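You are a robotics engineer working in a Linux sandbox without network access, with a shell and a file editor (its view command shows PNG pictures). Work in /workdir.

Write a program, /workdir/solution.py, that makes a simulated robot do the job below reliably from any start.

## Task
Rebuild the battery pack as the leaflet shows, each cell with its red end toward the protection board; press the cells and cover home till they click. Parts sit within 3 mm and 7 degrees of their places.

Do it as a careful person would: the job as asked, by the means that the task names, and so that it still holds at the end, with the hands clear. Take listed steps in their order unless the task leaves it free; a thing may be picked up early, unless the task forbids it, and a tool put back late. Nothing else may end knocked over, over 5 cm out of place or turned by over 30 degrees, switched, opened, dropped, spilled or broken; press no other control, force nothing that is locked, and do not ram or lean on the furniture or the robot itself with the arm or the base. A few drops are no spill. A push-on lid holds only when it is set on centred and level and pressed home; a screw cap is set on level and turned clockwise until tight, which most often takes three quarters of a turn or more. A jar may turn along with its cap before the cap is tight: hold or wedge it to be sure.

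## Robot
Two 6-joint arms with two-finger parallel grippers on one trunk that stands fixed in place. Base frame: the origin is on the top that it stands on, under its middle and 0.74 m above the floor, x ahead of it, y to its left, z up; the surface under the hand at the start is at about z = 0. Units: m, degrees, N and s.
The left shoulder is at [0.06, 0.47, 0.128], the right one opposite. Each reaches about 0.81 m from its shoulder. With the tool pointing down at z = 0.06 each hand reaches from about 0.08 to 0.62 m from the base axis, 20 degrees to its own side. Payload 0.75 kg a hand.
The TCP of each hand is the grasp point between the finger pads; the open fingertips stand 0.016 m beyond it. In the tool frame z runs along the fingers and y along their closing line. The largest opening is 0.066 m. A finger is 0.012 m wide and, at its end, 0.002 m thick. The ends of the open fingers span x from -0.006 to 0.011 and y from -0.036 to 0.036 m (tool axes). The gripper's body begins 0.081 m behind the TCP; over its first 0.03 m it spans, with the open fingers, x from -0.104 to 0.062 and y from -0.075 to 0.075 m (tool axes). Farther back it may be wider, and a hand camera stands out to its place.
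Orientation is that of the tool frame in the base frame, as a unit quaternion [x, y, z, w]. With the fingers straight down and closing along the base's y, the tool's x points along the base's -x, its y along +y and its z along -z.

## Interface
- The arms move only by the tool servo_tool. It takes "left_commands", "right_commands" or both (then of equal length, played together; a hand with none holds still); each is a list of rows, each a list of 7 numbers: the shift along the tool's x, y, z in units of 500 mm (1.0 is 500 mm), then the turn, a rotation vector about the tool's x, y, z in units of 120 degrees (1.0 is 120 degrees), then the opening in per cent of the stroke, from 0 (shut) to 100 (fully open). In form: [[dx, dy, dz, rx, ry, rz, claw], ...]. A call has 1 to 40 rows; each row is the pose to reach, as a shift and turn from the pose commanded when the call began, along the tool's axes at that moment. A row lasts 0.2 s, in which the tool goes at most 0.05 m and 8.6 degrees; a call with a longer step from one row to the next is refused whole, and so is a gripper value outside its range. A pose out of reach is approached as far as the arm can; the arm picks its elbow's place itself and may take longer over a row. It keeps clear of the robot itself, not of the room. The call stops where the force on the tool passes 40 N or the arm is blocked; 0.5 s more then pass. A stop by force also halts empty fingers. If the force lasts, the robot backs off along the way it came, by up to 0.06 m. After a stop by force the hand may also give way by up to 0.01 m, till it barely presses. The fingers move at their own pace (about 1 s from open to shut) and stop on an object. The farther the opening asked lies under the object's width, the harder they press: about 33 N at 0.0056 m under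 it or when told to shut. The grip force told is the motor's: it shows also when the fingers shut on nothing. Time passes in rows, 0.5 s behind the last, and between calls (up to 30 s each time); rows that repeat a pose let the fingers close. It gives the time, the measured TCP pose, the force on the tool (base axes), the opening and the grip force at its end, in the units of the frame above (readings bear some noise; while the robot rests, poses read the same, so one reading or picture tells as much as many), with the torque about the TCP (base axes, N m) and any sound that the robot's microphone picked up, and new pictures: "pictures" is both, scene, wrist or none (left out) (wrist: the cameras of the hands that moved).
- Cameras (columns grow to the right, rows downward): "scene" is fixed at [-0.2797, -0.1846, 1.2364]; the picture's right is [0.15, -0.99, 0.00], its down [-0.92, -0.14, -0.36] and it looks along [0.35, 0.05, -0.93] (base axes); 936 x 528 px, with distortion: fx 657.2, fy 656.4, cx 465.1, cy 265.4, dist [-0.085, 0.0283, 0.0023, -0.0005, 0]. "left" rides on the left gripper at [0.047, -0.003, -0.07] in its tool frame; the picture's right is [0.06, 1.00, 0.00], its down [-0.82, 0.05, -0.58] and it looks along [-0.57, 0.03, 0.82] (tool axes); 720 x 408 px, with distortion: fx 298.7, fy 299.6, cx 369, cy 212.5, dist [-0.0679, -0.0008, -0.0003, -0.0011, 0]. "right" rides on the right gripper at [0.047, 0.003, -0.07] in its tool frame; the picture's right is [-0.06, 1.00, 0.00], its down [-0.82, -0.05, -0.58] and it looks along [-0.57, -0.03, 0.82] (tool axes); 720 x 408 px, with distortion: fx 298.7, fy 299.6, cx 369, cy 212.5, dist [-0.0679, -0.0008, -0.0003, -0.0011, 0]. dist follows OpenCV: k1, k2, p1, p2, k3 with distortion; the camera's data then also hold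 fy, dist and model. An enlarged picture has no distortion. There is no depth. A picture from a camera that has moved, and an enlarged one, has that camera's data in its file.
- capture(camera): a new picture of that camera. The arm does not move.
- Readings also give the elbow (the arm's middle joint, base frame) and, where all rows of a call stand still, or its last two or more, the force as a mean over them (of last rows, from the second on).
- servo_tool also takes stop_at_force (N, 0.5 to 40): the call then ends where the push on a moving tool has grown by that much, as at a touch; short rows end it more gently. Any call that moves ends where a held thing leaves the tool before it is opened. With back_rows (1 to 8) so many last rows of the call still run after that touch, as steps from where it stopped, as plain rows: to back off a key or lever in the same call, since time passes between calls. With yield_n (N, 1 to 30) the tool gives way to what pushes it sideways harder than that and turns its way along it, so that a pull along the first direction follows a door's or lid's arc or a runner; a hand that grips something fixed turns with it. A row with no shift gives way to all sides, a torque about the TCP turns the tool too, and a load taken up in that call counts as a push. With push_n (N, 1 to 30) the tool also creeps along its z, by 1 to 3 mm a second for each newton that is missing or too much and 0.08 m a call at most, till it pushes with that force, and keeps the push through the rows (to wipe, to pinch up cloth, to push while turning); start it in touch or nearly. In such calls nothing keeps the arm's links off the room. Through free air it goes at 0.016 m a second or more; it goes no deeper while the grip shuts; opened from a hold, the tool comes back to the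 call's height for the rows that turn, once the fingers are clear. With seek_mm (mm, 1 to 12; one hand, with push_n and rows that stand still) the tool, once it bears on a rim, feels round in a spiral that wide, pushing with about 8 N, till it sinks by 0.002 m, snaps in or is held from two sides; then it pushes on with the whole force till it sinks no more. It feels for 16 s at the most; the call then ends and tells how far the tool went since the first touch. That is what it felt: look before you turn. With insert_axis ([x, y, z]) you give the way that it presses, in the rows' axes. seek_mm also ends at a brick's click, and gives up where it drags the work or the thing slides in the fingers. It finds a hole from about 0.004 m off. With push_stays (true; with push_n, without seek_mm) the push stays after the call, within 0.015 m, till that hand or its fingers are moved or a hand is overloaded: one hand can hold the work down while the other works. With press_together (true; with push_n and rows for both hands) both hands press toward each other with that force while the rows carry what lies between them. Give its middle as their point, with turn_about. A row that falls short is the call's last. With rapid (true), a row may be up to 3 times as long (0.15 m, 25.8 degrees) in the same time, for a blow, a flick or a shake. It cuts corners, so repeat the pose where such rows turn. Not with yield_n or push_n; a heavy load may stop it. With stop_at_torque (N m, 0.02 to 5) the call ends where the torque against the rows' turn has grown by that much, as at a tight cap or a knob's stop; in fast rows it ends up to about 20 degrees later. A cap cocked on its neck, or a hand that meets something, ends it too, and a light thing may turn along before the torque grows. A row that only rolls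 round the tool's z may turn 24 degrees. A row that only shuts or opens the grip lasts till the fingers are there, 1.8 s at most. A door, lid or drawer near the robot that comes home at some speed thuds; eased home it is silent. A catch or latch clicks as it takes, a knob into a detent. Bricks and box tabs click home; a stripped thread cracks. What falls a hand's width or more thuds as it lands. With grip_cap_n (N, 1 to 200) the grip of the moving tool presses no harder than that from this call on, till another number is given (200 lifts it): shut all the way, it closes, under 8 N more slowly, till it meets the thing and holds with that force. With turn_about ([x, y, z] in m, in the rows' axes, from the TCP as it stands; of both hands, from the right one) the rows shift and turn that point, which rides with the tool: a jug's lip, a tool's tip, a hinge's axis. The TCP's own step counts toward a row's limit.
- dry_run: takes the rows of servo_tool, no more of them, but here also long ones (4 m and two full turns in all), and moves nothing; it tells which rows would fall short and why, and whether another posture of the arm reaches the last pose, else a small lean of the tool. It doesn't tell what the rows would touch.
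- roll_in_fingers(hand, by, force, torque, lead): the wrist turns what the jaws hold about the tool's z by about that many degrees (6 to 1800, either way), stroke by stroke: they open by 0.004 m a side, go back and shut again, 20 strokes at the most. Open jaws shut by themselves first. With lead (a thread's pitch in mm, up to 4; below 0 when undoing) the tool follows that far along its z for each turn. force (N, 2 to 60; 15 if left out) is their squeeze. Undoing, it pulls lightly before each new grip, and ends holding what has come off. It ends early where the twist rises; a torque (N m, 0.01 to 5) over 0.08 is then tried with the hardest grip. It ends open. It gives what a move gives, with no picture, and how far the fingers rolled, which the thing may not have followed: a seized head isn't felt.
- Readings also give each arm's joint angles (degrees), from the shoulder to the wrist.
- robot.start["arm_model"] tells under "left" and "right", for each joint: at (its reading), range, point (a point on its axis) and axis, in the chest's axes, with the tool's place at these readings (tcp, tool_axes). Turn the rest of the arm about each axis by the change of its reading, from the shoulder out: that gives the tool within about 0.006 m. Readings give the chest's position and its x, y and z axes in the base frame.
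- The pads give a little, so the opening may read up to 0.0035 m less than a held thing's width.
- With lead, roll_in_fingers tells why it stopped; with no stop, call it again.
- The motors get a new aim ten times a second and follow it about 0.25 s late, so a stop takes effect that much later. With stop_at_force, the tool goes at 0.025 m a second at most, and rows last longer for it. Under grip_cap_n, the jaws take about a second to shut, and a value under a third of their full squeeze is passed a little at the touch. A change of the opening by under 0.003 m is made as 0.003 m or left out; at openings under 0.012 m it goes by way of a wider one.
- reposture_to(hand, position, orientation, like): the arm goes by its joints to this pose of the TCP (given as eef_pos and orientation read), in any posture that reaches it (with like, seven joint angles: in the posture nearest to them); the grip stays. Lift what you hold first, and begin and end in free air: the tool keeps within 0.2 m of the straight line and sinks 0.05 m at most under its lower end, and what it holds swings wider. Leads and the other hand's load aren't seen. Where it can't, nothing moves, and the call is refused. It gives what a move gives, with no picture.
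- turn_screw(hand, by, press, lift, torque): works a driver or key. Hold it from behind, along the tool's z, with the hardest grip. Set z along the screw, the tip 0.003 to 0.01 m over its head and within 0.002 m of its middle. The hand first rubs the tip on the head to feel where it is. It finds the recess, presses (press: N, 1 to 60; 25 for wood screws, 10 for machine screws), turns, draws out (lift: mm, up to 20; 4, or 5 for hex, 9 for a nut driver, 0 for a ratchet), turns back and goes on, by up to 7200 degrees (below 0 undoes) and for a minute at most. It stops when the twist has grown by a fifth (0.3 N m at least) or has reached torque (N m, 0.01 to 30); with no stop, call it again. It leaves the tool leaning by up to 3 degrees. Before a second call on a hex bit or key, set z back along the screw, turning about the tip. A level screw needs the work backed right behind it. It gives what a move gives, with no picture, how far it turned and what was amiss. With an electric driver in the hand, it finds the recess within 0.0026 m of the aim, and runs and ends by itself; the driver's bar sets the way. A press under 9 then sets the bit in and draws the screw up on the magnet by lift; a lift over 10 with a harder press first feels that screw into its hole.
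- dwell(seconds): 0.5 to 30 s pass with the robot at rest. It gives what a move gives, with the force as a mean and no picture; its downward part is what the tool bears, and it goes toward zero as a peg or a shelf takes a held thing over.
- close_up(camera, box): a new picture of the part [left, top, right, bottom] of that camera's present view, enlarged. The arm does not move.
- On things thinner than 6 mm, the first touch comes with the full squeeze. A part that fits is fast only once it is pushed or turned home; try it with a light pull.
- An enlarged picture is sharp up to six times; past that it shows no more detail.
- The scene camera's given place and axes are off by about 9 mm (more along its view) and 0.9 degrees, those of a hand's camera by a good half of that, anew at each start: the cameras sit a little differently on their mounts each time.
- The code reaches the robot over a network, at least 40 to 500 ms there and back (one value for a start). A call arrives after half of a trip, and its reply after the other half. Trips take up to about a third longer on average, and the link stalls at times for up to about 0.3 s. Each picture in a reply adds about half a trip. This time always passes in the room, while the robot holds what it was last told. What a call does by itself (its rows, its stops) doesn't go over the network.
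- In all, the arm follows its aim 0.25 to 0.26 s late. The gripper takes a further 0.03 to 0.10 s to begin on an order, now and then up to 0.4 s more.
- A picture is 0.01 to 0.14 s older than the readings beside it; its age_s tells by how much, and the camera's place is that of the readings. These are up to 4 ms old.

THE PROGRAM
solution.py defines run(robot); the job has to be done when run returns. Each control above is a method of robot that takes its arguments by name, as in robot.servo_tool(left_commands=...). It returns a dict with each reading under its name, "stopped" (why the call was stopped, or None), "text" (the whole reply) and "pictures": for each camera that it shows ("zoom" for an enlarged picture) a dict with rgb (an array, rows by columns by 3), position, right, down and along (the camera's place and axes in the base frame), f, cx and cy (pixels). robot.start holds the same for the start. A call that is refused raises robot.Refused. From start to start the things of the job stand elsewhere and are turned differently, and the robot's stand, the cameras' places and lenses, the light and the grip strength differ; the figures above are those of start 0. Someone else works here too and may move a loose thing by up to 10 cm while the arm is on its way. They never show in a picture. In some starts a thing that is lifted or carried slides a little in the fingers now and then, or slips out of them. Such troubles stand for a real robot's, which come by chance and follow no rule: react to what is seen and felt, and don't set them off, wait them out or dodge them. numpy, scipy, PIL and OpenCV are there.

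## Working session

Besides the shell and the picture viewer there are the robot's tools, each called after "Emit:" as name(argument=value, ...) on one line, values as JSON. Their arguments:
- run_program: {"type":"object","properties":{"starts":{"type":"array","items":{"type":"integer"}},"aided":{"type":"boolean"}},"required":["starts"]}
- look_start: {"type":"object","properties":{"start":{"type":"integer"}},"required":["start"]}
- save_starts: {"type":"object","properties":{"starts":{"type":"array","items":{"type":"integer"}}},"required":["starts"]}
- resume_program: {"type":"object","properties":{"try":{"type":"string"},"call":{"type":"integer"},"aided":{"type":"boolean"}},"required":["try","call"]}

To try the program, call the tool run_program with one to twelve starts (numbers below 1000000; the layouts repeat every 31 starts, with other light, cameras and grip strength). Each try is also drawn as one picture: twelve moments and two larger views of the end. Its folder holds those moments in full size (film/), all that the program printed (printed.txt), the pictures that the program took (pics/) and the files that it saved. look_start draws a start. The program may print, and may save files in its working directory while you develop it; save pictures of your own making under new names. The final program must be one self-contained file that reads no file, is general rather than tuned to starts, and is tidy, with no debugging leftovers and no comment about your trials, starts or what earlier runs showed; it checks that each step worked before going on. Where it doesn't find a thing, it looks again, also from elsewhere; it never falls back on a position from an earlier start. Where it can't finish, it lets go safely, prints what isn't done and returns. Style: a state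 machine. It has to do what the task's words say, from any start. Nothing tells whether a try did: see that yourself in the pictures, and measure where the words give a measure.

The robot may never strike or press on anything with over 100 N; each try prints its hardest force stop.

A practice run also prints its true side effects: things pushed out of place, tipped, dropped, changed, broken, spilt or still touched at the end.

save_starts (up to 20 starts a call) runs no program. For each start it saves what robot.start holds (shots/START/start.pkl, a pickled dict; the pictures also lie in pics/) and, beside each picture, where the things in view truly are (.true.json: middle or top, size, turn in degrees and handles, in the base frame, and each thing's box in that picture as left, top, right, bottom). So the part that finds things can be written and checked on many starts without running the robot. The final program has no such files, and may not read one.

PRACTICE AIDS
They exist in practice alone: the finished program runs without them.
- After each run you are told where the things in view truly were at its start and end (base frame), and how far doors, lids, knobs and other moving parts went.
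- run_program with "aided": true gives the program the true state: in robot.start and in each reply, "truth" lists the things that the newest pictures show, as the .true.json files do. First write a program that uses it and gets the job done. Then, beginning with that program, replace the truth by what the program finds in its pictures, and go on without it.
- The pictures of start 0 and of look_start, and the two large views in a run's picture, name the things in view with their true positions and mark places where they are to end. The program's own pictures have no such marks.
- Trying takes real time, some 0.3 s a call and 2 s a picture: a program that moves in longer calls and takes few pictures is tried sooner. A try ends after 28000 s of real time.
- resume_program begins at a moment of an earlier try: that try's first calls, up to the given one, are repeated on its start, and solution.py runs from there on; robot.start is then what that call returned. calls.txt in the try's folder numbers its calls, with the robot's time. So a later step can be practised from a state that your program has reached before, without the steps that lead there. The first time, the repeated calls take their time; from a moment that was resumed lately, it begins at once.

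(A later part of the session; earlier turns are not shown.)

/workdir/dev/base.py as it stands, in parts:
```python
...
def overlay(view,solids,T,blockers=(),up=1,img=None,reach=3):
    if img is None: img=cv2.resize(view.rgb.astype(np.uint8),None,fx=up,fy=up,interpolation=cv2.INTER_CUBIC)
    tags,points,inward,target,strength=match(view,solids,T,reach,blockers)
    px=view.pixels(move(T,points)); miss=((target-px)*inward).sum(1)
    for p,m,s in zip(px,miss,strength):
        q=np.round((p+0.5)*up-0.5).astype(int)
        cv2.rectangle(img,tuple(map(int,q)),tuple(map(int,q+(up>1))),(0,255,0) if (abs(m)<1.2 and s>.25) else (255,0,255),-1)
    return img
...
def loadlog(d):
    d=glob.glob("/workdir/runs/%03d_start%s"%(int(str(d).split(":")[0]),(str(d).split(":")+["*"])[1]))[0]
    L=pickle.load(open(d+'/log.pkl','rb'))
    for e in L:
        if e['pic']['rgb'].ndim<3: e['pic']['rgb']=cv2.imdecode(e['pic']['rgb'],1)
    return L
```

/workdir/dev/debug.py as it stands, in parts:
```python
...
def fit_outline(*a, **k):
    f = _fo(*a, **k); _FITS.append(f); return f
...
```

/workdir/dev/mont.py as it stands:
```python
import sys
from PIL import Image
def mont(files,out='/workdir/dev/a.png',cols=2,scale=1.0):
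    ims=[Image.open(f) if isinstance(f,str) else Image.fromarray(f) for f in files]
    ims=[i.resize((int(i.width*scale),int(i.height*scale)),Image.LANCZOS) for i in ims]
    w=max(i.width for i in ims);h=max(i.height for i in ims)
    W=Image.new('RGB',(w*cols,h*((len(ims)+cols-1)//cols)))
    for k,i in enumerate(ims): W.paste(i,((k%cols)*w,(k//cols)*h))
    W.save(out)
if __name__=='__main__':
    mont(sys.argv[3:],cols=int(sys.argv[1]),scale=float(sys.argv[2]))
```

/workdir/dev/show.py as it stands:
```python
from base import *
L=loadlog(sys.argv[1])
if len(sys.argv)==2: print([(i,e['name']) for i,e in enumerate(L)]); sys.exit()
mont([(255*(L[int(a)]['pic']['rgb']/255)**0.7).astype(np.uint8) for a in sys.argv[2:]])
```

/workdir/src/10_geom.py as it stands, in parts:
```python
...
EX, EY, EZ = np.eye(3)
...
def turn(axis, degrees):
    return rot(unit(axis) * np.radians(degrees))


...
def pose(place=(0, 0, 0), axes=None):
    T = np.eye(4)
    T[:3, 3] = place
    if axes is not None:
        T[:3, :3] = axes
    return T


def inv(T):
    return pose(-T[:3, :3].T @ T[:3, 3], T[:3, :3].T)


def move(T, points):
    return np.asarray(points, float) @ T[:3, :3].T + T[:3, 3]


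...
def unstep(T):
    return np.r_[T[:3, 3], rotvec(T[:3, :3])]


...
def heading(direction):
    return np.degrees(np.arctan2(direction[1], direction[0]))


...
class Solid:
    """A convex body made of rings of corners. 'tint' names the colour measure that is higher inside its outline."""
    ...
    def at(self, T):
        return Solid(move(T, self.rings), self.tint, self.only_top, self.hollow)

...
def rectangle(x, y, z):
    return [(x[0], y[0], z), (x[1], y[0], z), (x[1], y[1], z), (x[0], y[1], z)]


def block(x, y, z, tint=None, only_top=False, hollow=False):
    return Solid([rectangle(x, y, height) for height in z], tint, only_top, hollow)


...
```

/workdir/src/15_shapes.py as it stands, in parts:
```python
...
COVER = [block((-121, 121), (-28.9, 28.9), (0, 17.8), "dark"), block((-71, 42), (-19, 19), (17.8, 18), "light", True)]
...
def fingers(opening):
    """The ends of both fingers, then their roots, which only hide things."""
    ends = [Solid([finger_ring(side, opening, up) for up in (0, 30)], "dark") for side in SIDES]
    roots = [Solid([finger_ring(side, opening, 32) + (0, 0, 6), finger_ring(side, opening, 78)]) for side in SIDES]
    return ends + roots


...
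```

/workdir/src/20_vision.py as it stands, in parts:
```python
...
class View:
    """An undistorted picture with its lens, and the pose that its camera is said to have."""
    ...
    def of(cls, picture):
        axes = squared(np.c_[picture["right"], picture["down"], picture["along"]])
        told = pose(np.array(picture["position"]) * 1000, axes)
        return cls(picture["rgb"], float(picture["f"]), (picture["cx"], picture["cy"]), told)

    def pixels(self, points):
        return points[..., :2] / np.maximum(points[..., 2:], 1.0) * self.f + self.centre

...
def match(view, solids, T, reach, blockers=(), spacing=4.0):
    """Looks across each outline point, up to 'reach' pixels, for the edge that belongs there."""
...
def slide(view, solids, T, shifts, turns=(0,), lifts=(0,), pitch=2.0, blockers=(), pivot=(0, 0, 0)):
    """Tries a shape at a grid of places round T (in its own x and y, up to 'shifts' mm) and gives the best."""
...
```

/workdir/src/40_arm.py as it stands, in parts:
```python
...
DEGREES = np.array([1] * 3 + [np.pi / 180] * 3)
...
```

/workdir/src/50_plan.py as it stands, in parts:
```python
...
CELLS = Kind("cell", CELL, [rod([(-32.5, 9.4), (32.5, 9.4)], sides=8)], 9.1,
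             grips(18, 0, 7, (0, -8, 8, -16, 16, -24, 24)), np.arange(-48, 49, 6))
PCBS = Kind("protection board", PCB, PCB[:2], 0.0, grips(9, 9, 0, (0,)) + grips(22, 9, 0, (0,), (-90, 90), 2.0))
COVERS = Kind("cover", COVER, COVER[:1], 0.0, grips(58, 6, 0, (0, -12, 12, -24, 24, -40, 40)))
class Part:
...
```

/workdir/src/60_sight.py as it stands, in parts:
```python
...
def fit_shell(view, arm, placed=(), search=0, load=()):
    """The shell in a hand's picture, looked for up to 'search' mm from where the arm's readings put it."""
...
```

```bash
cd /workdir; awk '/^> carry call 8[0-9]/,/^> choose call 120/' runs/015_start13/log.txt | cut -c1-150; awk '/^> carry call 23[0-9]/,/^> check call 263/' runs/015_start13/log.txt | cut -c1-150; cd dev; python show.py 15:13
```

```text
> carry call 89
   pic 18 left f352
   refine_held (2.6 0.1 8.9|y179.9 p4.5 r0.0) 0.83/146
   fit_shell [ 0.6  0.6  0.1 -0.1  0.2 -0.1] 0.88/322
> lay call 92
      glide True (55.9 16.7 41.5|t7) [ 1.6  0.4 -0.6] [-4.9 11.4 -1.1]
      settle False [4.2 1.5 7. ] 1.30
      glide True (52.9 15.2 31.5|t7) [-1.4 -1.  -3.1] [  7.1 -13.8   0.4]
      settle False [-0.1 -1.1  1.6] 0.21
      glide True (57.7 16.2 25.8|t8) [ 0.4 -0.   4.8] [  4.6 -11.9   0.6]
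      grip True 25.00 25.20 (57.5 16.6 25.8|t8)
      glide True (51.9 16.7 48.4|t7) [-5.5  0.2 -7.4] [-0.1 -1.4 -2.3]
> press call 105
      settle False [1.  0.2 2.4] 0.31
      glide True (57.9 15.1 40.0|t0) [ 1.2 -0.6  2.4] [  7.  -11.9   3.2]
      bear [-0.   0.9  0.4 -0.1 -0.1  0. ] 9 (57.9 15.1 40.0|t0) [  7.  -11.9   3.2]
      bear [-0.   1.4  0.7 -0.1 -0.1  0. ] 15 (58.1 15.1 39.1|t0) [ 5.7 -9.2  7.1]
      bear [-0.   2.   1.  -0.1 -0.1  0. ] 21 (57.2 15.3 36.0|t0) [ 3.2 -5.7  7.6]
   ! call 117 left None ['heard: snap'] [-3.3  7.5  9.3]
      bear [-0.   2.7  1.4 -0.1 -0.2  0. ] 28 (56.4 15.3 33.7|t0) [-3.3  7.5  9.3]
      glide True (56.7 15.0 56.4|t0) [ 1.   0.3 -0.9] [-4.2 10.  -0.6]
> choose call 120
> carry call 236
   pic 26 left f370
   refine_held (11.6 0.1 7.4|y179.8 p1.9 r0.0) 0.98/173
   fit_shell [ 0.6  0.2  0.6  0.2 -0.  -0. ] 0.82/494
> lay call 240
      glide True (-6.7 -15.5 39.1|t6) [-0.5 -0.4 -1. ] [-3.4  8.5 -1.1]
      settle True [0.2 0.6 0. ] 0.34
      glide True (-3.8 -14.9 33.1|t6) [2.4 0.1 0.6] [ 0.1 -0.1  1.1]
      settle True [-0.2  0.6  0.3] 0.45
      glide True (-3.5 -13.7 27.7|t2) [-0.5  1.3  7.5] [ 0.6 -2.   8.9]
      grip True 25.00 25.00 (-3.7 -13.5 27.7|t2)
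      glide True (-4.5 -13.7 50.8|t2) [-0.8 -0.2 -6.9] [ 0.9 -0.1 -3.4]
> press call 250
      settle True [-0.2  0.1 -0.4] 0.27
      glide True (-12.1 -14.1 42.2|t0) [0.3 0.8 4.2] [-0.5  0.3  8.3]
      bear [-0.   0.7  0.4  0.  -0.   0. ] 9 (-12.1 -14.1 42.2|t0) [-0.5  0.3  8.3]
      bear [-0.   1.2  0.7 -0.  -0.1  0. ] 15 (-12.1 -14.0 42.0|t0) [-1.6  1.2 14.3]
      bear [-0.   1.7  1.  -0.  -0.1  0. ] 21 (-12.1 -14.0 41.9|t0) [-1.3  2.1 18.8]
   ! call 258 left None [] [-1.1  0.5 25. ]
      bear [-0.   2.3  1.3 -0.  -0.1  0. ] 28 (-12.1 -14.0 41.8|t0) [-1.1  0.5 25. ]
   ! call 259 left None [] [-2.9  6.  25.1]
      bear [-0.   2.9  1.7 -0.  -0.2  0. ] 35 (-12.0 -14.0 41.8|t0) [-2.9  6.  25.1]
   ! call 260 left None [] [-3.2  4.8 31.9]
      bear [-0.   3.5  2.  -0.1 -0.2  0. ] 42 (-11.9 -14.0 41.7|t0) [-3.2  4.8 31.9]
   ! call 261 left None [] [ 0.  -2.5 39.4]
      glide True (-14.4 -14.6 53.5|t0) [-2.7 -0.7 -8.6] [ 0.1 -1.  -3.2]
> check call 263
[(0, 'begin'), (1, 'survey'), (2, 'survey'), (3, 'calibrate'), (4, 'calibrate'), (5, 'calibrate'), (6, 'calibrate'), (7, 'calibrate'), (8, 'calibrate'), (9, 'calibrate'), (10, 'calibrate'), (11, 'calibrate'), (12, 'calibrate'), (13, 'approach'), (14, 'carry'), (15, 'carry'), (16, 'check'), (17, 'approach'), (18, 'carry'), (19, 'approach'), (20, 'carry'), (21, 'approach'), (22, 'carry'), (23, 'approach'), (24, 'carry'), (25, 'approach'), (26, 'carry'), (27, 'check'), (28, 'check'), (29, 'approach'), (30, 'carry'), (31, 'approach'), (32, 'carry'), (33, 'inspect'), (34, 'inspect'), (35, 'inspect'), (36, 'inspect'), (37, 'approach'), (38, 'carry'), (39, 'carry'), (40, 'carry'), (41, 'carry'), (42, 'carry'), (43, 'survey'), (44, 'inspect'), (45, 'approach'), (46, 'carry')]
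```

```bash
cd /workdir/dev; python show.py 15:13 26 27 29 37 38 41
```

```text
(no output)
```

View /workdir/dev/a.png

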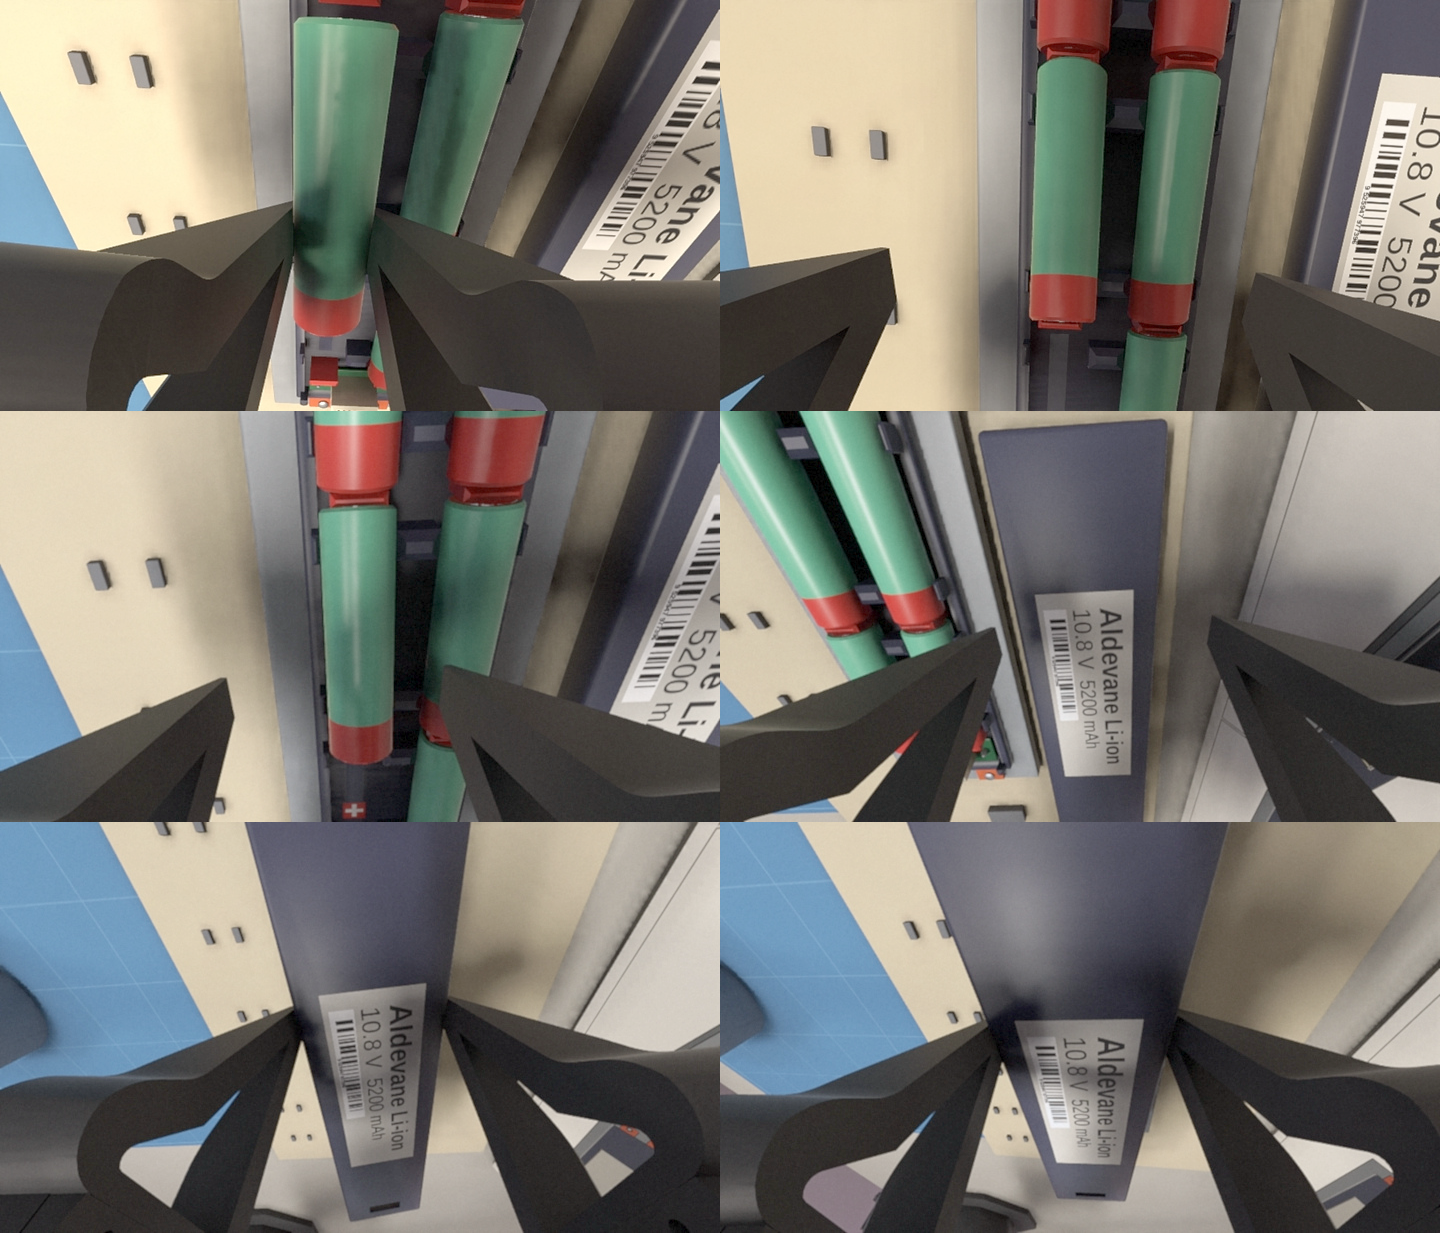

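```bash
cd /workdir/dev; cat >> base.py <<'E'
class LoggedArm:
    def __init__(s,e): s.e=e; s.mount=e['mount']; s.width=e['w']
    def camera(s): return s.e['tool']@s.mount
    def tool(s): return s.e['tool']
    def blinds(s): return [x.at(inv(s.mount)) for x in fingers(s.width)]
KINDS={k.name:k for k in (CELLS,PCBS,COVERS)} if 'COVERS' in globals() else {}
def gam(im): return (255*(np.clip(im,0,255)/255)**0.7).astype(np.uint8)
E
cat > t24.py <<'E'
from base import *
ims=[]
for run,i,P in (('15:13',37,pose((20,88,5))),('15:0',54,pose((20,88,5)))):
    e=loadlog(run)[i]; v=View.of(e['pic']); a=LoggedArm(e); cam=a.camera()
    f=fit_shell(v,a,[Part(KINDS[k],T) for k,T in e['placed']]); print(e['name'],f.support,f.count,unstep(cam@f.T)/DEGREES)
    ims.append(gam(overlay(v,COVER,inv(cam)@P,a.blinds(),up=2)))
mont(ims,cols=1)
E
python t24.py
```

```text
approach 0.6581769436997319 746 [ 1.58  0.06 -0.99  0.23  0.15  0.02]
approach 0.8647925033467202 747 [-0.4   0.14 -0.1   0.97  0.17 -0.07]
```

View /workdir/dev/a.png

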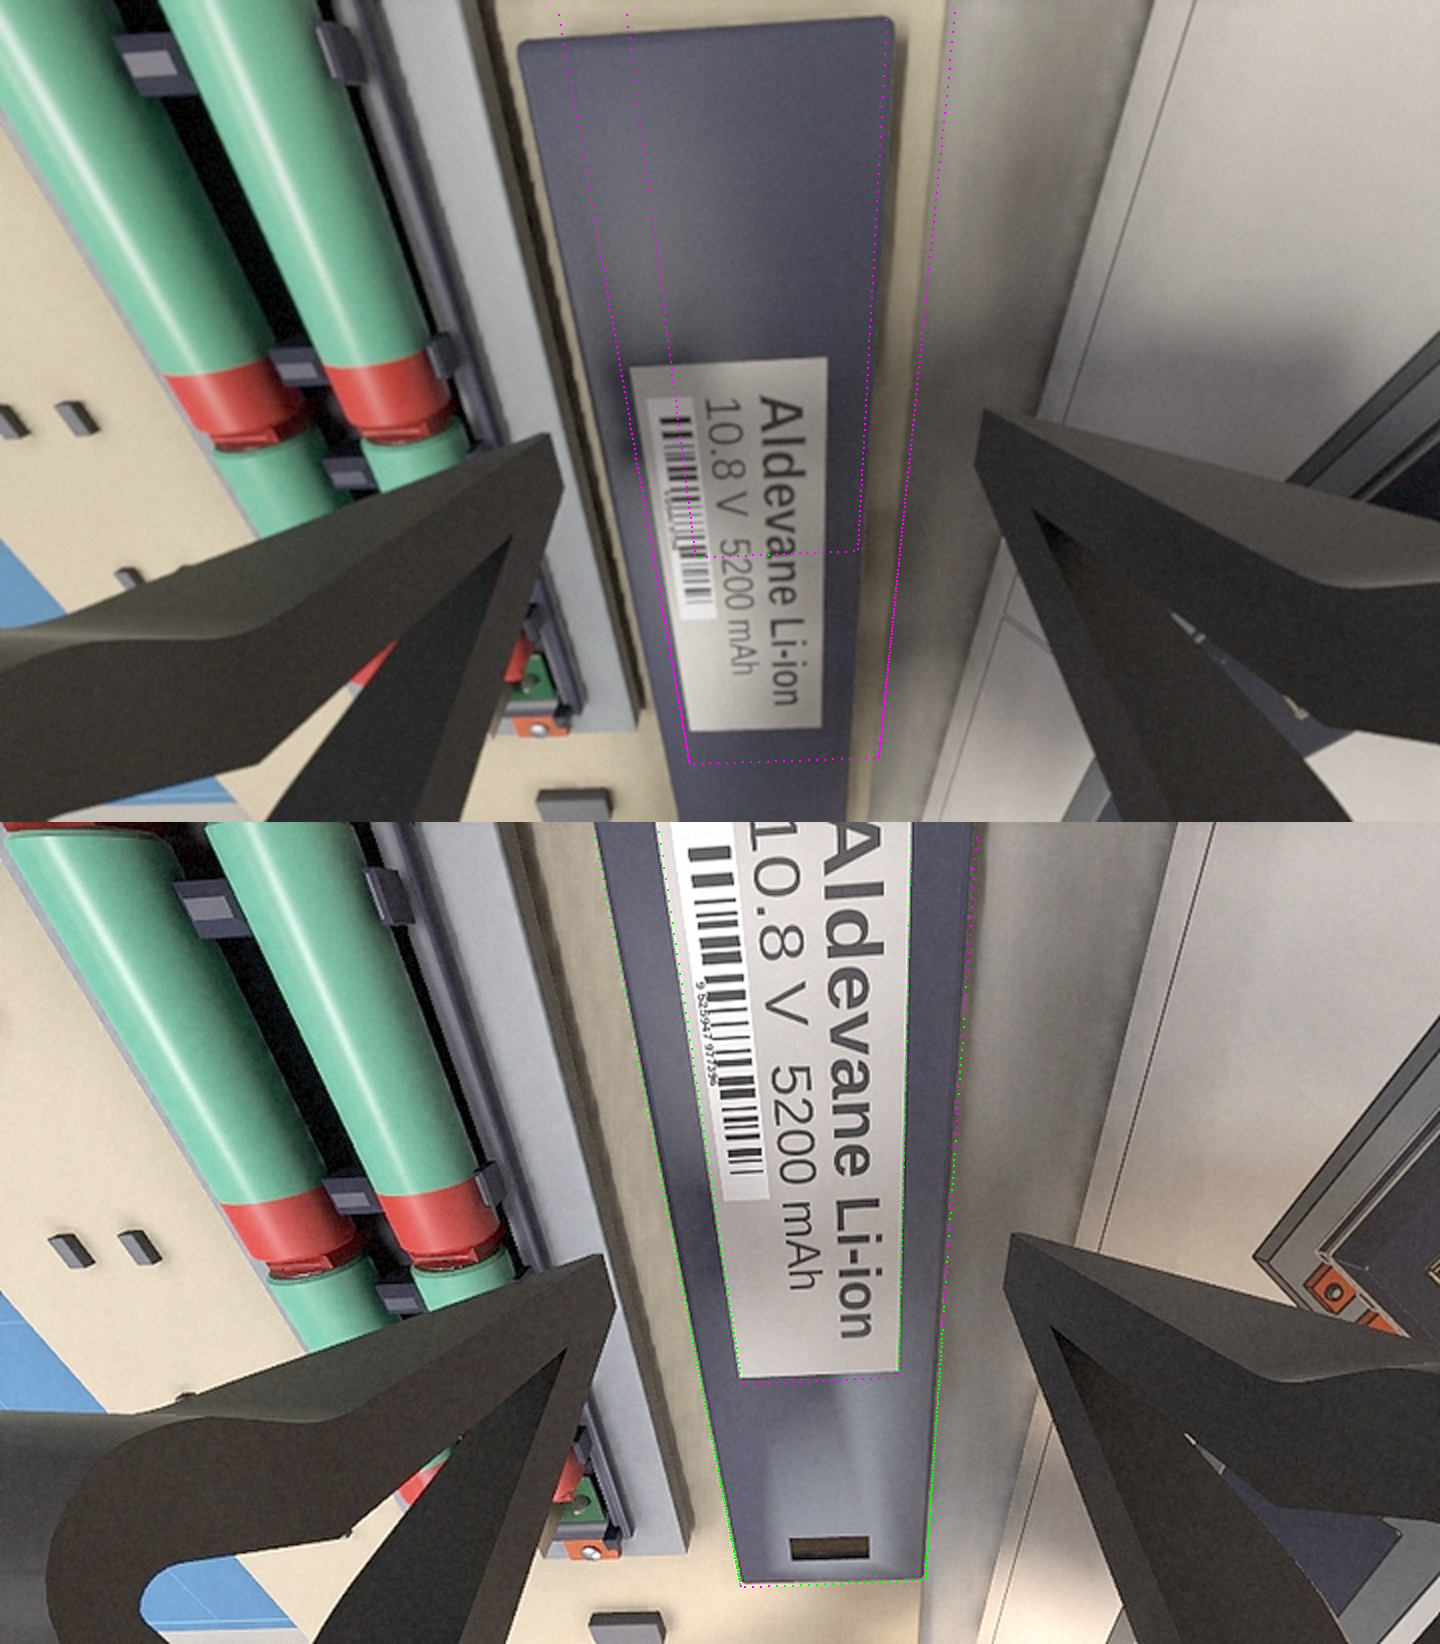

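```bash
cd /workdir/dev; cat > t25.py <<'E'
from base import *
from scipy.optimize import minimize
D=[]
for run,ids in (('14',(37,38,39)),('15:0',(54,55)),('15:13',(45,46))):
    L=loadlog(run)
    for i in ids:
        e=L[i]; v=View.of(e['pic']); a=LoggedArm(e); cam=a.camera()
        if e['name']=='carry': P=e['tool']@inv(e['hold']); T=inv(cam)@P; T=inv(a.mount)@pose(inv(e['hold'])[:3,3],turn(EZ,round(heading(inv(e['hold'])[:3,0])/180)*180)@np.diag([1,-1,-1]))
        else: P=e['part'][1]; P=pose(P[:3,3],turn(EZ,heading(P[:3,0]))) if e['name']=='approach' else pose((0,0,20)); T=inv(cam)@P
        if run=='14' and i==39: continue
        T=slide(v,COVER,T,(12,12),(-4,0,4),(-4,0,4),2,a.blinds())
        D.append((run,i,v,T,a.blinds(),e['name'],cam))
def model(p):
    L,W,c,x0,x1,w=p; h=18
    return [Solid([rectangle((-L+d,L-d),(-W+d,W-d),z) for d,z in ((0,0),(0,h-c),(c,h))],'dark'),block((x0,x1),(-w,w),(h,h+.1),'light',True)]
def fits(sol,roll): return [fit_outline([v],sol,T,[6,6,6,roll,6,6],[4,3,2,1,1,.7],b,spacing=3) for run,i,v,T,b,n,cam in D]
def report(sol):
    for d,f,g in zip(D,fits(sol,.02),fits(sol,6)): print(d[0],d[1],d[5],'%.2f'%f.support,(d[6]@f.T)[:3,3],'free %.2f'%g.support,unstep(inv(f.T)@g.T)/DEGREES,np.array([f.found[f.owner==k].mean() for k in (0,1)]))
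report(COVER)
p=np.array([121,28.9,1.5,-71,42,19])
for it in range(3):
    Ts=[f.T for f in fits(model(p),.02)]
    def cost(p):
        sol=model(p); t=0
        for (run,i,v,_,b,n,cam),T in zip(D,Ts):
            tags,pts,inw,tg,st=match(v,sol,T,4,b,3); m=((tg-v.pixels(move(T,pts)))*inw).sum(1)
            t-=(st*np.exp(-(m/1.0)**2)).mean()
        return t/len(D)
    r=minimize(cost,p,method='Powell',options=dict(xtol=.02,maxfev=150),bounds=[(119,123),(28,30),(.3,4),(-73,-69),(40,44),(18,20)]); p=r.x; print(p,r.fun)
report(model(p))
mont([gam(overlay(d[2],model(p),T,d[4],up=1)) for d,T in zip(D,Ts)])
E
python t25.py
```

```text
14 37 approach 0.75 [85.12 96.05  4.01] free 0.75 [-0.01 -0.13 -0.04 -0.59  0.02 -0.01] [0.8  0.63]
14 38 carry 0.78 [-2.11 -1.63 56.24] free 0.79 [-0.04  0.14 -0.05  1.1   0.07  0.  ] [0.97 0.29]
15:0 54 approach 0.82 [19.33 88.03  3.52] free 0.77 [-1.01  1.2   0.98  6.65 -0.28  0.1 ] [0.9  0.68]
15:0 55 carry 0.79 [ 0.37  2.25 56.  ] free 0.78 [ 0.54 -0.24 -0.02 -1.53  0.02  0.01] [0.92 0.49]
15:13 45 approach 0.77 [ 136.18 -146.34    2.86] free 0.75 [-0.02  0.39 -0.01  1.86  0.04  0.  ] [0.87 0.62]
15:13 46 carry 0.42 [-10.27  -0.51  53.7 ] free 0.45 [ -0.92  -1.4    1.67 -12.5    2.5    1.2 ] [0.5  0.19]
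[120.8   28.88   1.52 -69.5   42.    19.26] -0.735013727050946
[120.62  28.87   1.52 -69.42  42.    19.32] -0.7559262445485357
[120.62  28.88   1.51 -69.42  41.99  19.33] -0.7572097628842761
14 37 approach 0.87 [84.93 95.78  4.15] free 0.88 [ 0.    0.06  0.01  0.28 -0.01  0.  ] [0.81 1.  ]
14 38 carry 0.98 [-1.95 -1.66 57.59] free 0.98 [-0.    0.14 -0.06  0.98 -0.01 -0.  ] [0.98 1.  ]
15:0 54 approach 0.93 [18.62 87.9   4.29] free 0.93 [-0.01  0.03  0.01  0.13  0.   -0.  ] [0.9 1. ]
15:0 55 carry 0.68 [-0.84  2.21 57.45] free 0.94 [-0.03 -0.67 -0.03 -5.91 -0.07 -0.  ] [0.92 0.09]
15:13 45 approach 0.91 [ 136.38 -146.34    4.14] free 0.94 [-0.04 -0.66  0.24 -3.23  0.11  0.01] [0.86 0.99]
15:13 46 carry 0.45 [-10.6    0.16  53.19] free 0.79 [-2.18 -0.55  0.3  -5.49  6.51  2.65] [0.48 0.36]
```

View /workdir/dev/a.png

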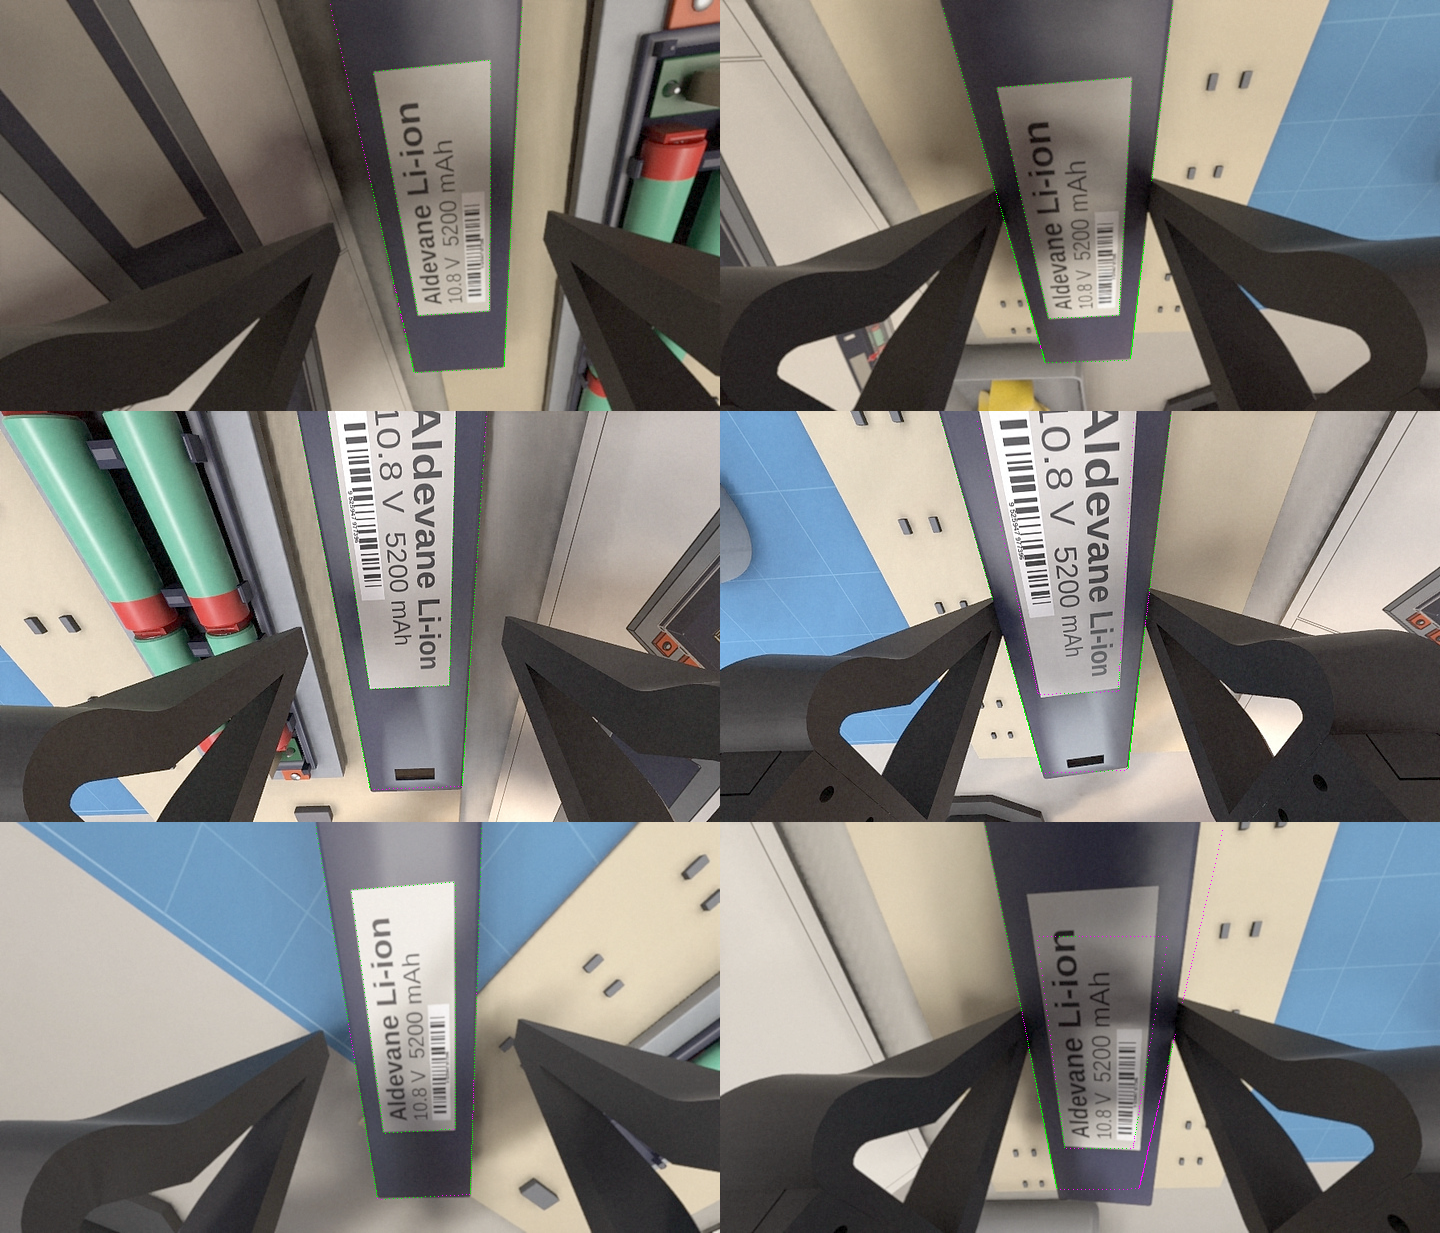

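```bash
cd /workdir; wc -l src/* dev/*.py; cat dev/build.sh; cat src/00_head* src/10_geom* src/15_shapes*
```

```text
     7 src/00_head.py
   144 src/10_geom.py
    76 src/15_shapes.py
   258 src/20_vision.py
    74 src/30_kin.py
   198 src/40_arm.py
   274 src/50_plan.py
   110 src/60_sight.py
   406 src/70_job.py
    28 dev/ba.py
    33 dev/base.py
    79 dev/debug.py
    46 dev/exp2.py
    41 dev/exp3.py
    21 dev/exp4.py
    79 dev/exp5.py
    15 dev/exp6.py
    42 dev/explib.py
    33 dev/fing.py
    31 dev/geo1.py
    51 dev/geo2.py
    57 dev/geo3.py
    47 dev/geo4.py
    46 dev/geo5.py
    27 dev/lay.py
    11 dev/mont.py
    53 dev/old_kin.py
    24 dev/plan1.py
     4 dev/show.py
     4 dev/sub.py
     6 dev/t1.py
     8 dev/t10.py
    15 dev/t11.py
    16 dev/t12.py
    15 dev/t13.py
    10 dev/t14.py
    32 dev/t15.py
    16 dev/t16.py
     9 dev/t17.py
     7 dev/t18.py
    22 dev/t19.py
    26 dev/t2.py
     8 dev/t20.py
    14 dev/t21.py
     8 dev/t22.py
    39 dev/t23.py
     7 dev/t24.py
    31 dev/t25.py
    23 dev/t3.py
    24 dev/t3b.py
     6 dev/t4.py
    12 dev/t5.py
    16 dev/t6.py
    19 dev/t7.py
     5 dev/t8.py
    22 dev/t9.py
     6 dev/tm.py
    29 dev/xlib.py
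    63 dev/xlib2.py
  2833 total
#!/bin/bash
# build.sh [final | EXTRA python line]
cd /workdir
if [ "$1" = final ]; then cat src/*.py > solution.py; else (cat src/*.py dev/debug.py; echo "$1") > solution.py; fi
python -c "import ast;ast.parse(open('/workdir/solution.py').read())" && python -m pyflakes solution.py 2>/dev/null | head
from itertools import product

import cv2
import numpy as np
from scipy import ndimage
from scipy.optimize import least_squares, linear_sum_assignment
from scipy.spatial.transform import Rotation
# ---------------------------------------------------------------- poses (millimetres, 4 x 4)

EX, EY, EZ = np.eye(3)


def unit(v):
    return np.asarray(v, float) / (np.linalg.norm(v) + 1e-12)


def rot(vector):
    """Rotation matrix of a rotation vector in radians."""
    return cv2.Rodrigues(np.asarray(vector, float).reshape(3, 1))[0]


def turn(axis, degrees):
    return rot(unit(axis) * np.radians(degrees))


def rotvec(matrix):
    return Rotation.from_matrix(matrix).as_rotvec()


def pose(place=(0, 0, 0), axes=None):
    T = np.eye(4)
    T[:3, 3] = place
    if axes is not None:
        T[:3, :3] = axes
    return T


def inv(T):
    return pose(-T[:3, :3].T @ T[:3, 3], T[:3, :3].T)


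def move(T, points):
    return np.asarray(points, float) @ T[:3, :3].T + T[:3, 3]


def step(six):
    """Pose of a shift (mm) and a rotation vector (radians)."""
    return pose(six[:3], rot(six[3:]))


def unstep(T):
    return np.r_[T[:3, 3], rotvec(T[:3, :3])]


def gap(A, B):
    """Distance in mm and angle in degrees between two poses."""
    d = unstep(inv(A) @ B)
    return np.linalg.norm(d[:3]), np.degrees(np.linalg.norm(d[3:]))


def blend(A, B, share):
    axes = A[:3, :3] @ rot(share * rotvec(A[:3, :3].T @ B[:3, :3]))
    return pose(A[:3, 3] + share * (B[:3, 3] - A[:3, 3]), axes)


def raised(T, height):
    return pose((0, 0, height)) @ T


def heading(direction):
    return np.degrees(np.arctan2(direction[1], direction[0]))


def squared(matrix):
    u, _, v = np.linalg.svd(matrix)
    return u @ v


class Solid:
    """A convex body made of rings of corners. 'tint' names the colour measure that is higher inside its outline."""

    def __init__(self, rings, tint=None, only_top=False, hollow=False):
        self.rings = rings = np.array(rings, float)
        self.tint, self.only_top, self.hollow = tint, only_top, hollow
        self.corners = rings.reshape(-1, 3)
        self.middle = self.corners.mean(0)
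        along = np.roll(rings[:-1], -1, 1) - rings[:-1]
        cap = np.cross(along[0, 0], along[0, 1])
        normals = np.vstack([cap, *np.cross(along, rings[1:] - rings[:-1]), cap])
        normals /= np.linalg.norm(normals, axis=1, keepdims=True)
        anchors = np.vstack([rings[0, 0], *rings[:-1], rings[-1, 0]])
        normals *= np.sign(((anchors - self.middle) * normals).sum(1))[:, None]
        self.normals, self.offsets = normals, (normals * anchors).sum(1)

    def at(self, T):
        return Solid(move(T, self.rings), self.tint, self.only_top, self.hollow)

    def all_edges(self):
        """Pairs of corner numbers: those round each ring, then those from ring to ring."""
        number = np.arange(len(self.corners)).reshape(self.rings.shape[:2])
        return np.vstack([np.c_[number.ravel(), np.roll(number, -1, 1).ravel()],
                          np.c_[number[:-1].ravel(), number[1:].ravel()]])

    def edges(self, eye):
        """The edges that make the outline seen from a point."""
        front = self.normals @ eye > self.offsets
        sides = front[1:-1].reshape(len(self.rings) - 1, -1)
        bands = np.vstack([np.full_like(sides[0], front[0]), sides, np.full_like(sides[0], front[-1])])
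        round_about, lengthwise = bands[1:] != bands[:-1], sides != np.roll(sides, 1, 1)
        if self.only_top:
            round_about[:-1], round_about[-1], lengthwise[:] = False, front[-1], False
        return self.all_edges()[np.r_[round_about.ravel(), lengthwise.ravel()]]

    def hides(self, eye, points, margin=0.0):
        """Whether the lines of sight from the eye to the points pass through the body."""
        room = self.offsets + margin - self.normals @ eye
        rate = (points - eye) @ self.normals.T
        rate[np.abs(rate) < 1e-9] = 1e-9
        cut = room / rate
        enter = np.where(rate < 0, cut, 0.0).max(1)
        leave = np.where(rate > 0, cut, 1.0).min(1)
        return (enter < leave) & (enter < 0.995)

    def depth(self, points):
        """How far outside (above zero) or inside (below zero) the points lie."""
        return (points @ self.normals.T - self.offsets).max(-1)


def rectangle(x, y, z):
    return [(x[0], y[0], z), (x[1], y[0], z), (x[1], y[1], z), (x[0], y[1], z)]


def block(x, y, z, tint=None, only_top=False, hollow=False):
    return Solid([rectangle(x, y, height) for height in z], tint, only_top, hollow)


def span(middle, size):
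    return middle - size / 2, middle + size / 2


def rod(profile, tint=None, sides=36):
    """A turned body along x, from pairs of x and radius."""
    a = np.linspace(0, 2 * np.pi, sides, endpoint=False)
    return Solid([np.c_[np.full(sides, x), r * np.cos(a), r * np.sin(a)] for x, r in profile], tint)


def post(x, y, z, radius, tint=None, only_top=False, sides=20):
    """A cylinder along z."""
    a = np.linspace(0, 2 * np.pi, sides, endpoint=False)
    return Solid([np.c_[x + radius * np.cos(a), y + radius * np.sin(a), np.full(sides, end)] for end in z],
                 tint, only_top)


# ---------------------------------------------------------------- the shapes of things
# The work frame is the shell's: x toward the protection board's pegs, y toward the leaflet, z up from the table.

SIDES = (-1, 1)
SLOT_X = (56.0, -13.0, -82.0)
ROW_Y = 15.0
CRADLES = ((-150, -82), (-50, -82), (50, -82), (150, -82), (-180, 0), (-180, 75))

CELL = [rod([(-32.5, 8.1), (-31.5, 9.1), (20.5, 9.1)], "green"), rod([(20.5, 9.1), (31.5, 9.1), (32.5, 8.1)], "red")]
PCB = [block((-21.95, 21.95), (-8.92, 8.92), (0, 1.6), "green"),
       Solid([rectangle((-x, x), (-y, y), z) for x, y, z in ((11.07, 4.48, 1.6), (11.07, 4.48, 18.85), (10.2, 3.6, 19.75))],
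             "light"),
       *[post(side * 17.5, 0, (1.6, 1.7), 2.36, "red", True) for side in SIDES]]
COVER = [block((-121, 121), (-28.9, 28.9), (0, 17.8), "dark"), block((-71, 42), (-19, 19), (17.8, 18), "light", True)]

KIT_BOARD = block((-220, 220), (-120, 120), (-20, 5), "beige", True)
JIG = [block((-136, 136), (-41.8, 41.8), (5, 14.1), "grey", True),
       block((-121.2, 121.2), (-28.7, 28.7), (14.1, 19.1), "dark", hollow=True),
       *[block(sorted((a * 121, a * 132.2)), span(b * 14.1, 15.8), (14.1, 17.7), "red") for a in SIDES for b in SIDES]]
MARKS = [block(span(x + 13.1, 9.5), span(side * ROW_Y, 9.5), (16.8, 16.9), "red", True)
         for x in SLOT_X for side in SIDES]
CONTACTS = [block(span(x + 34.6, 3.3), span(side * ROW_Y, 13.4), (16.9, 31), "red") for x in SLOT_X for side in SIDES]
SHELL = JIG + MARKS + CONTACTS
UPRIGHTS = [*CONTACTS, block((-118.2, -115), (-22, 22), (17, 32)),
            *[block(span(x + side * 23, 7), y, (17, 28.5)) for x in SLOT_X for side in SIDES
              for y in ((-28, -24.3), (-5.7, 5.7), (24.3, 28))]]
GROUND = [block((-900, 900), (-900, 900), (-50, 0)), KIT_BOARD, JIG[0], block((-133, 133), (-29, 29), (5, 19.1)),
          block(span(185, 12), span(10, 26), (0, 11)),
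          *[block(span(x + a * 24, 6), span(y + b * 8.7, 4), (0, 9.5)) for x, y in CRADLES for a in SIDES for b in SIDES]]

LEAFLET = [Solid([rectangle((-211, 211), (y, 193), z) for y, z in ((0, 0), (150, 265))])]
LEAFLET_FACE = [Solid([rectangle((-211, 211), (y, y + 2), z) for y, z in ((2, 2), (151, 263.5))], "light")]
TRAY = [block((-133.5, 133.5), (-93.5, 93.5), (0, 40), "bluish"), block((-125, 105), (-80, 85), (40, 55))]

# In the robot's base frame: the camera mast with its foot, and the feet of both arms.
ROBOT = [post(0, 0, (0, 45), 52), post(0, 0, (45, 900), 35),
         *[post(60, side * 470, (0, top), radius) for side in SIDES for top, radius in ((70, 105), (220, 65))]]

# In the tool's frame.
TIP = np.array([3.0, 0.0, 16.0])  # midway between the fingertips
STROKE = 66.0
DOWN = np.diag([-1.0, 1.0, -1.0])


def finger_ring(side, opening, up):
    """The four corners of a finger at some height over its tip."""
    back, front, inner, outer = [np.interp(up, (0, 30, 78), sizes) for sizes in (
        (-5, -15.7, -36), (5, 10.87, 25), (-0.05, 2.97, 1), (1.5, 15.34, 48))]
    inner, outer = side * (opening / 2 + inner), side * (opening / 2 + outer)
    return TIP + [(back, inner, -up), (front, inner, -up), (front, outer, -up), (back, outer, -up)]


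def fingers(opening):
    """The ends of both fingers, then their roots, which only hide things."""
    ends = [Solid([finger_ring(side, opening, up) for up in (0, 30)], "dark") for side in SIDES]
    roots = [Solid([finger_ring(side, opening, 32) + (0, 0, 6), finger_ring(side, opening, 78)]) for side in SIDES]
    return ends + roots


def hand_points(opening):
    """Points on the skin of the fingers, the camera, the gripper and the wrist; the first eight are the fingertips'."""
    rings = np.array([finger_ring(side, opening, up) for up in (0, 4, 8, 13, 19, 26, 35, 48, 62) for side in SIDES])
    middles = (rings + np.roll(rings, 1, 1))[6:] / 2
    body = [(x, y, z) for x in (-104, -60, -20, 20, 62) for y in (-75, -35, 0, 35, 75) for z in (-81, -111)
            if x in (-104, 62) or abs(y) == 75]
    camera = [(x, y, -55) for x in (30, 70) for y in (-22, 22)]
    wrist = [post(0, 0, (-230, -160), 50, sides=6).corners]
    return np.vstack([*rings, *middles, body, camera, *wrist])


def hand(tip, yaw, pitch=0.0, lean=0.0):
    """The tool's pose with the fingertips at a place: pitched about their closing line, leaning across it."""
    axes = turn(EZ, yaw) @ turn(EX, lean) @ turn(EY, pitch) @ DOWN
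    return pose(np.array(tip, float) - axes @ TIP, axes)
```

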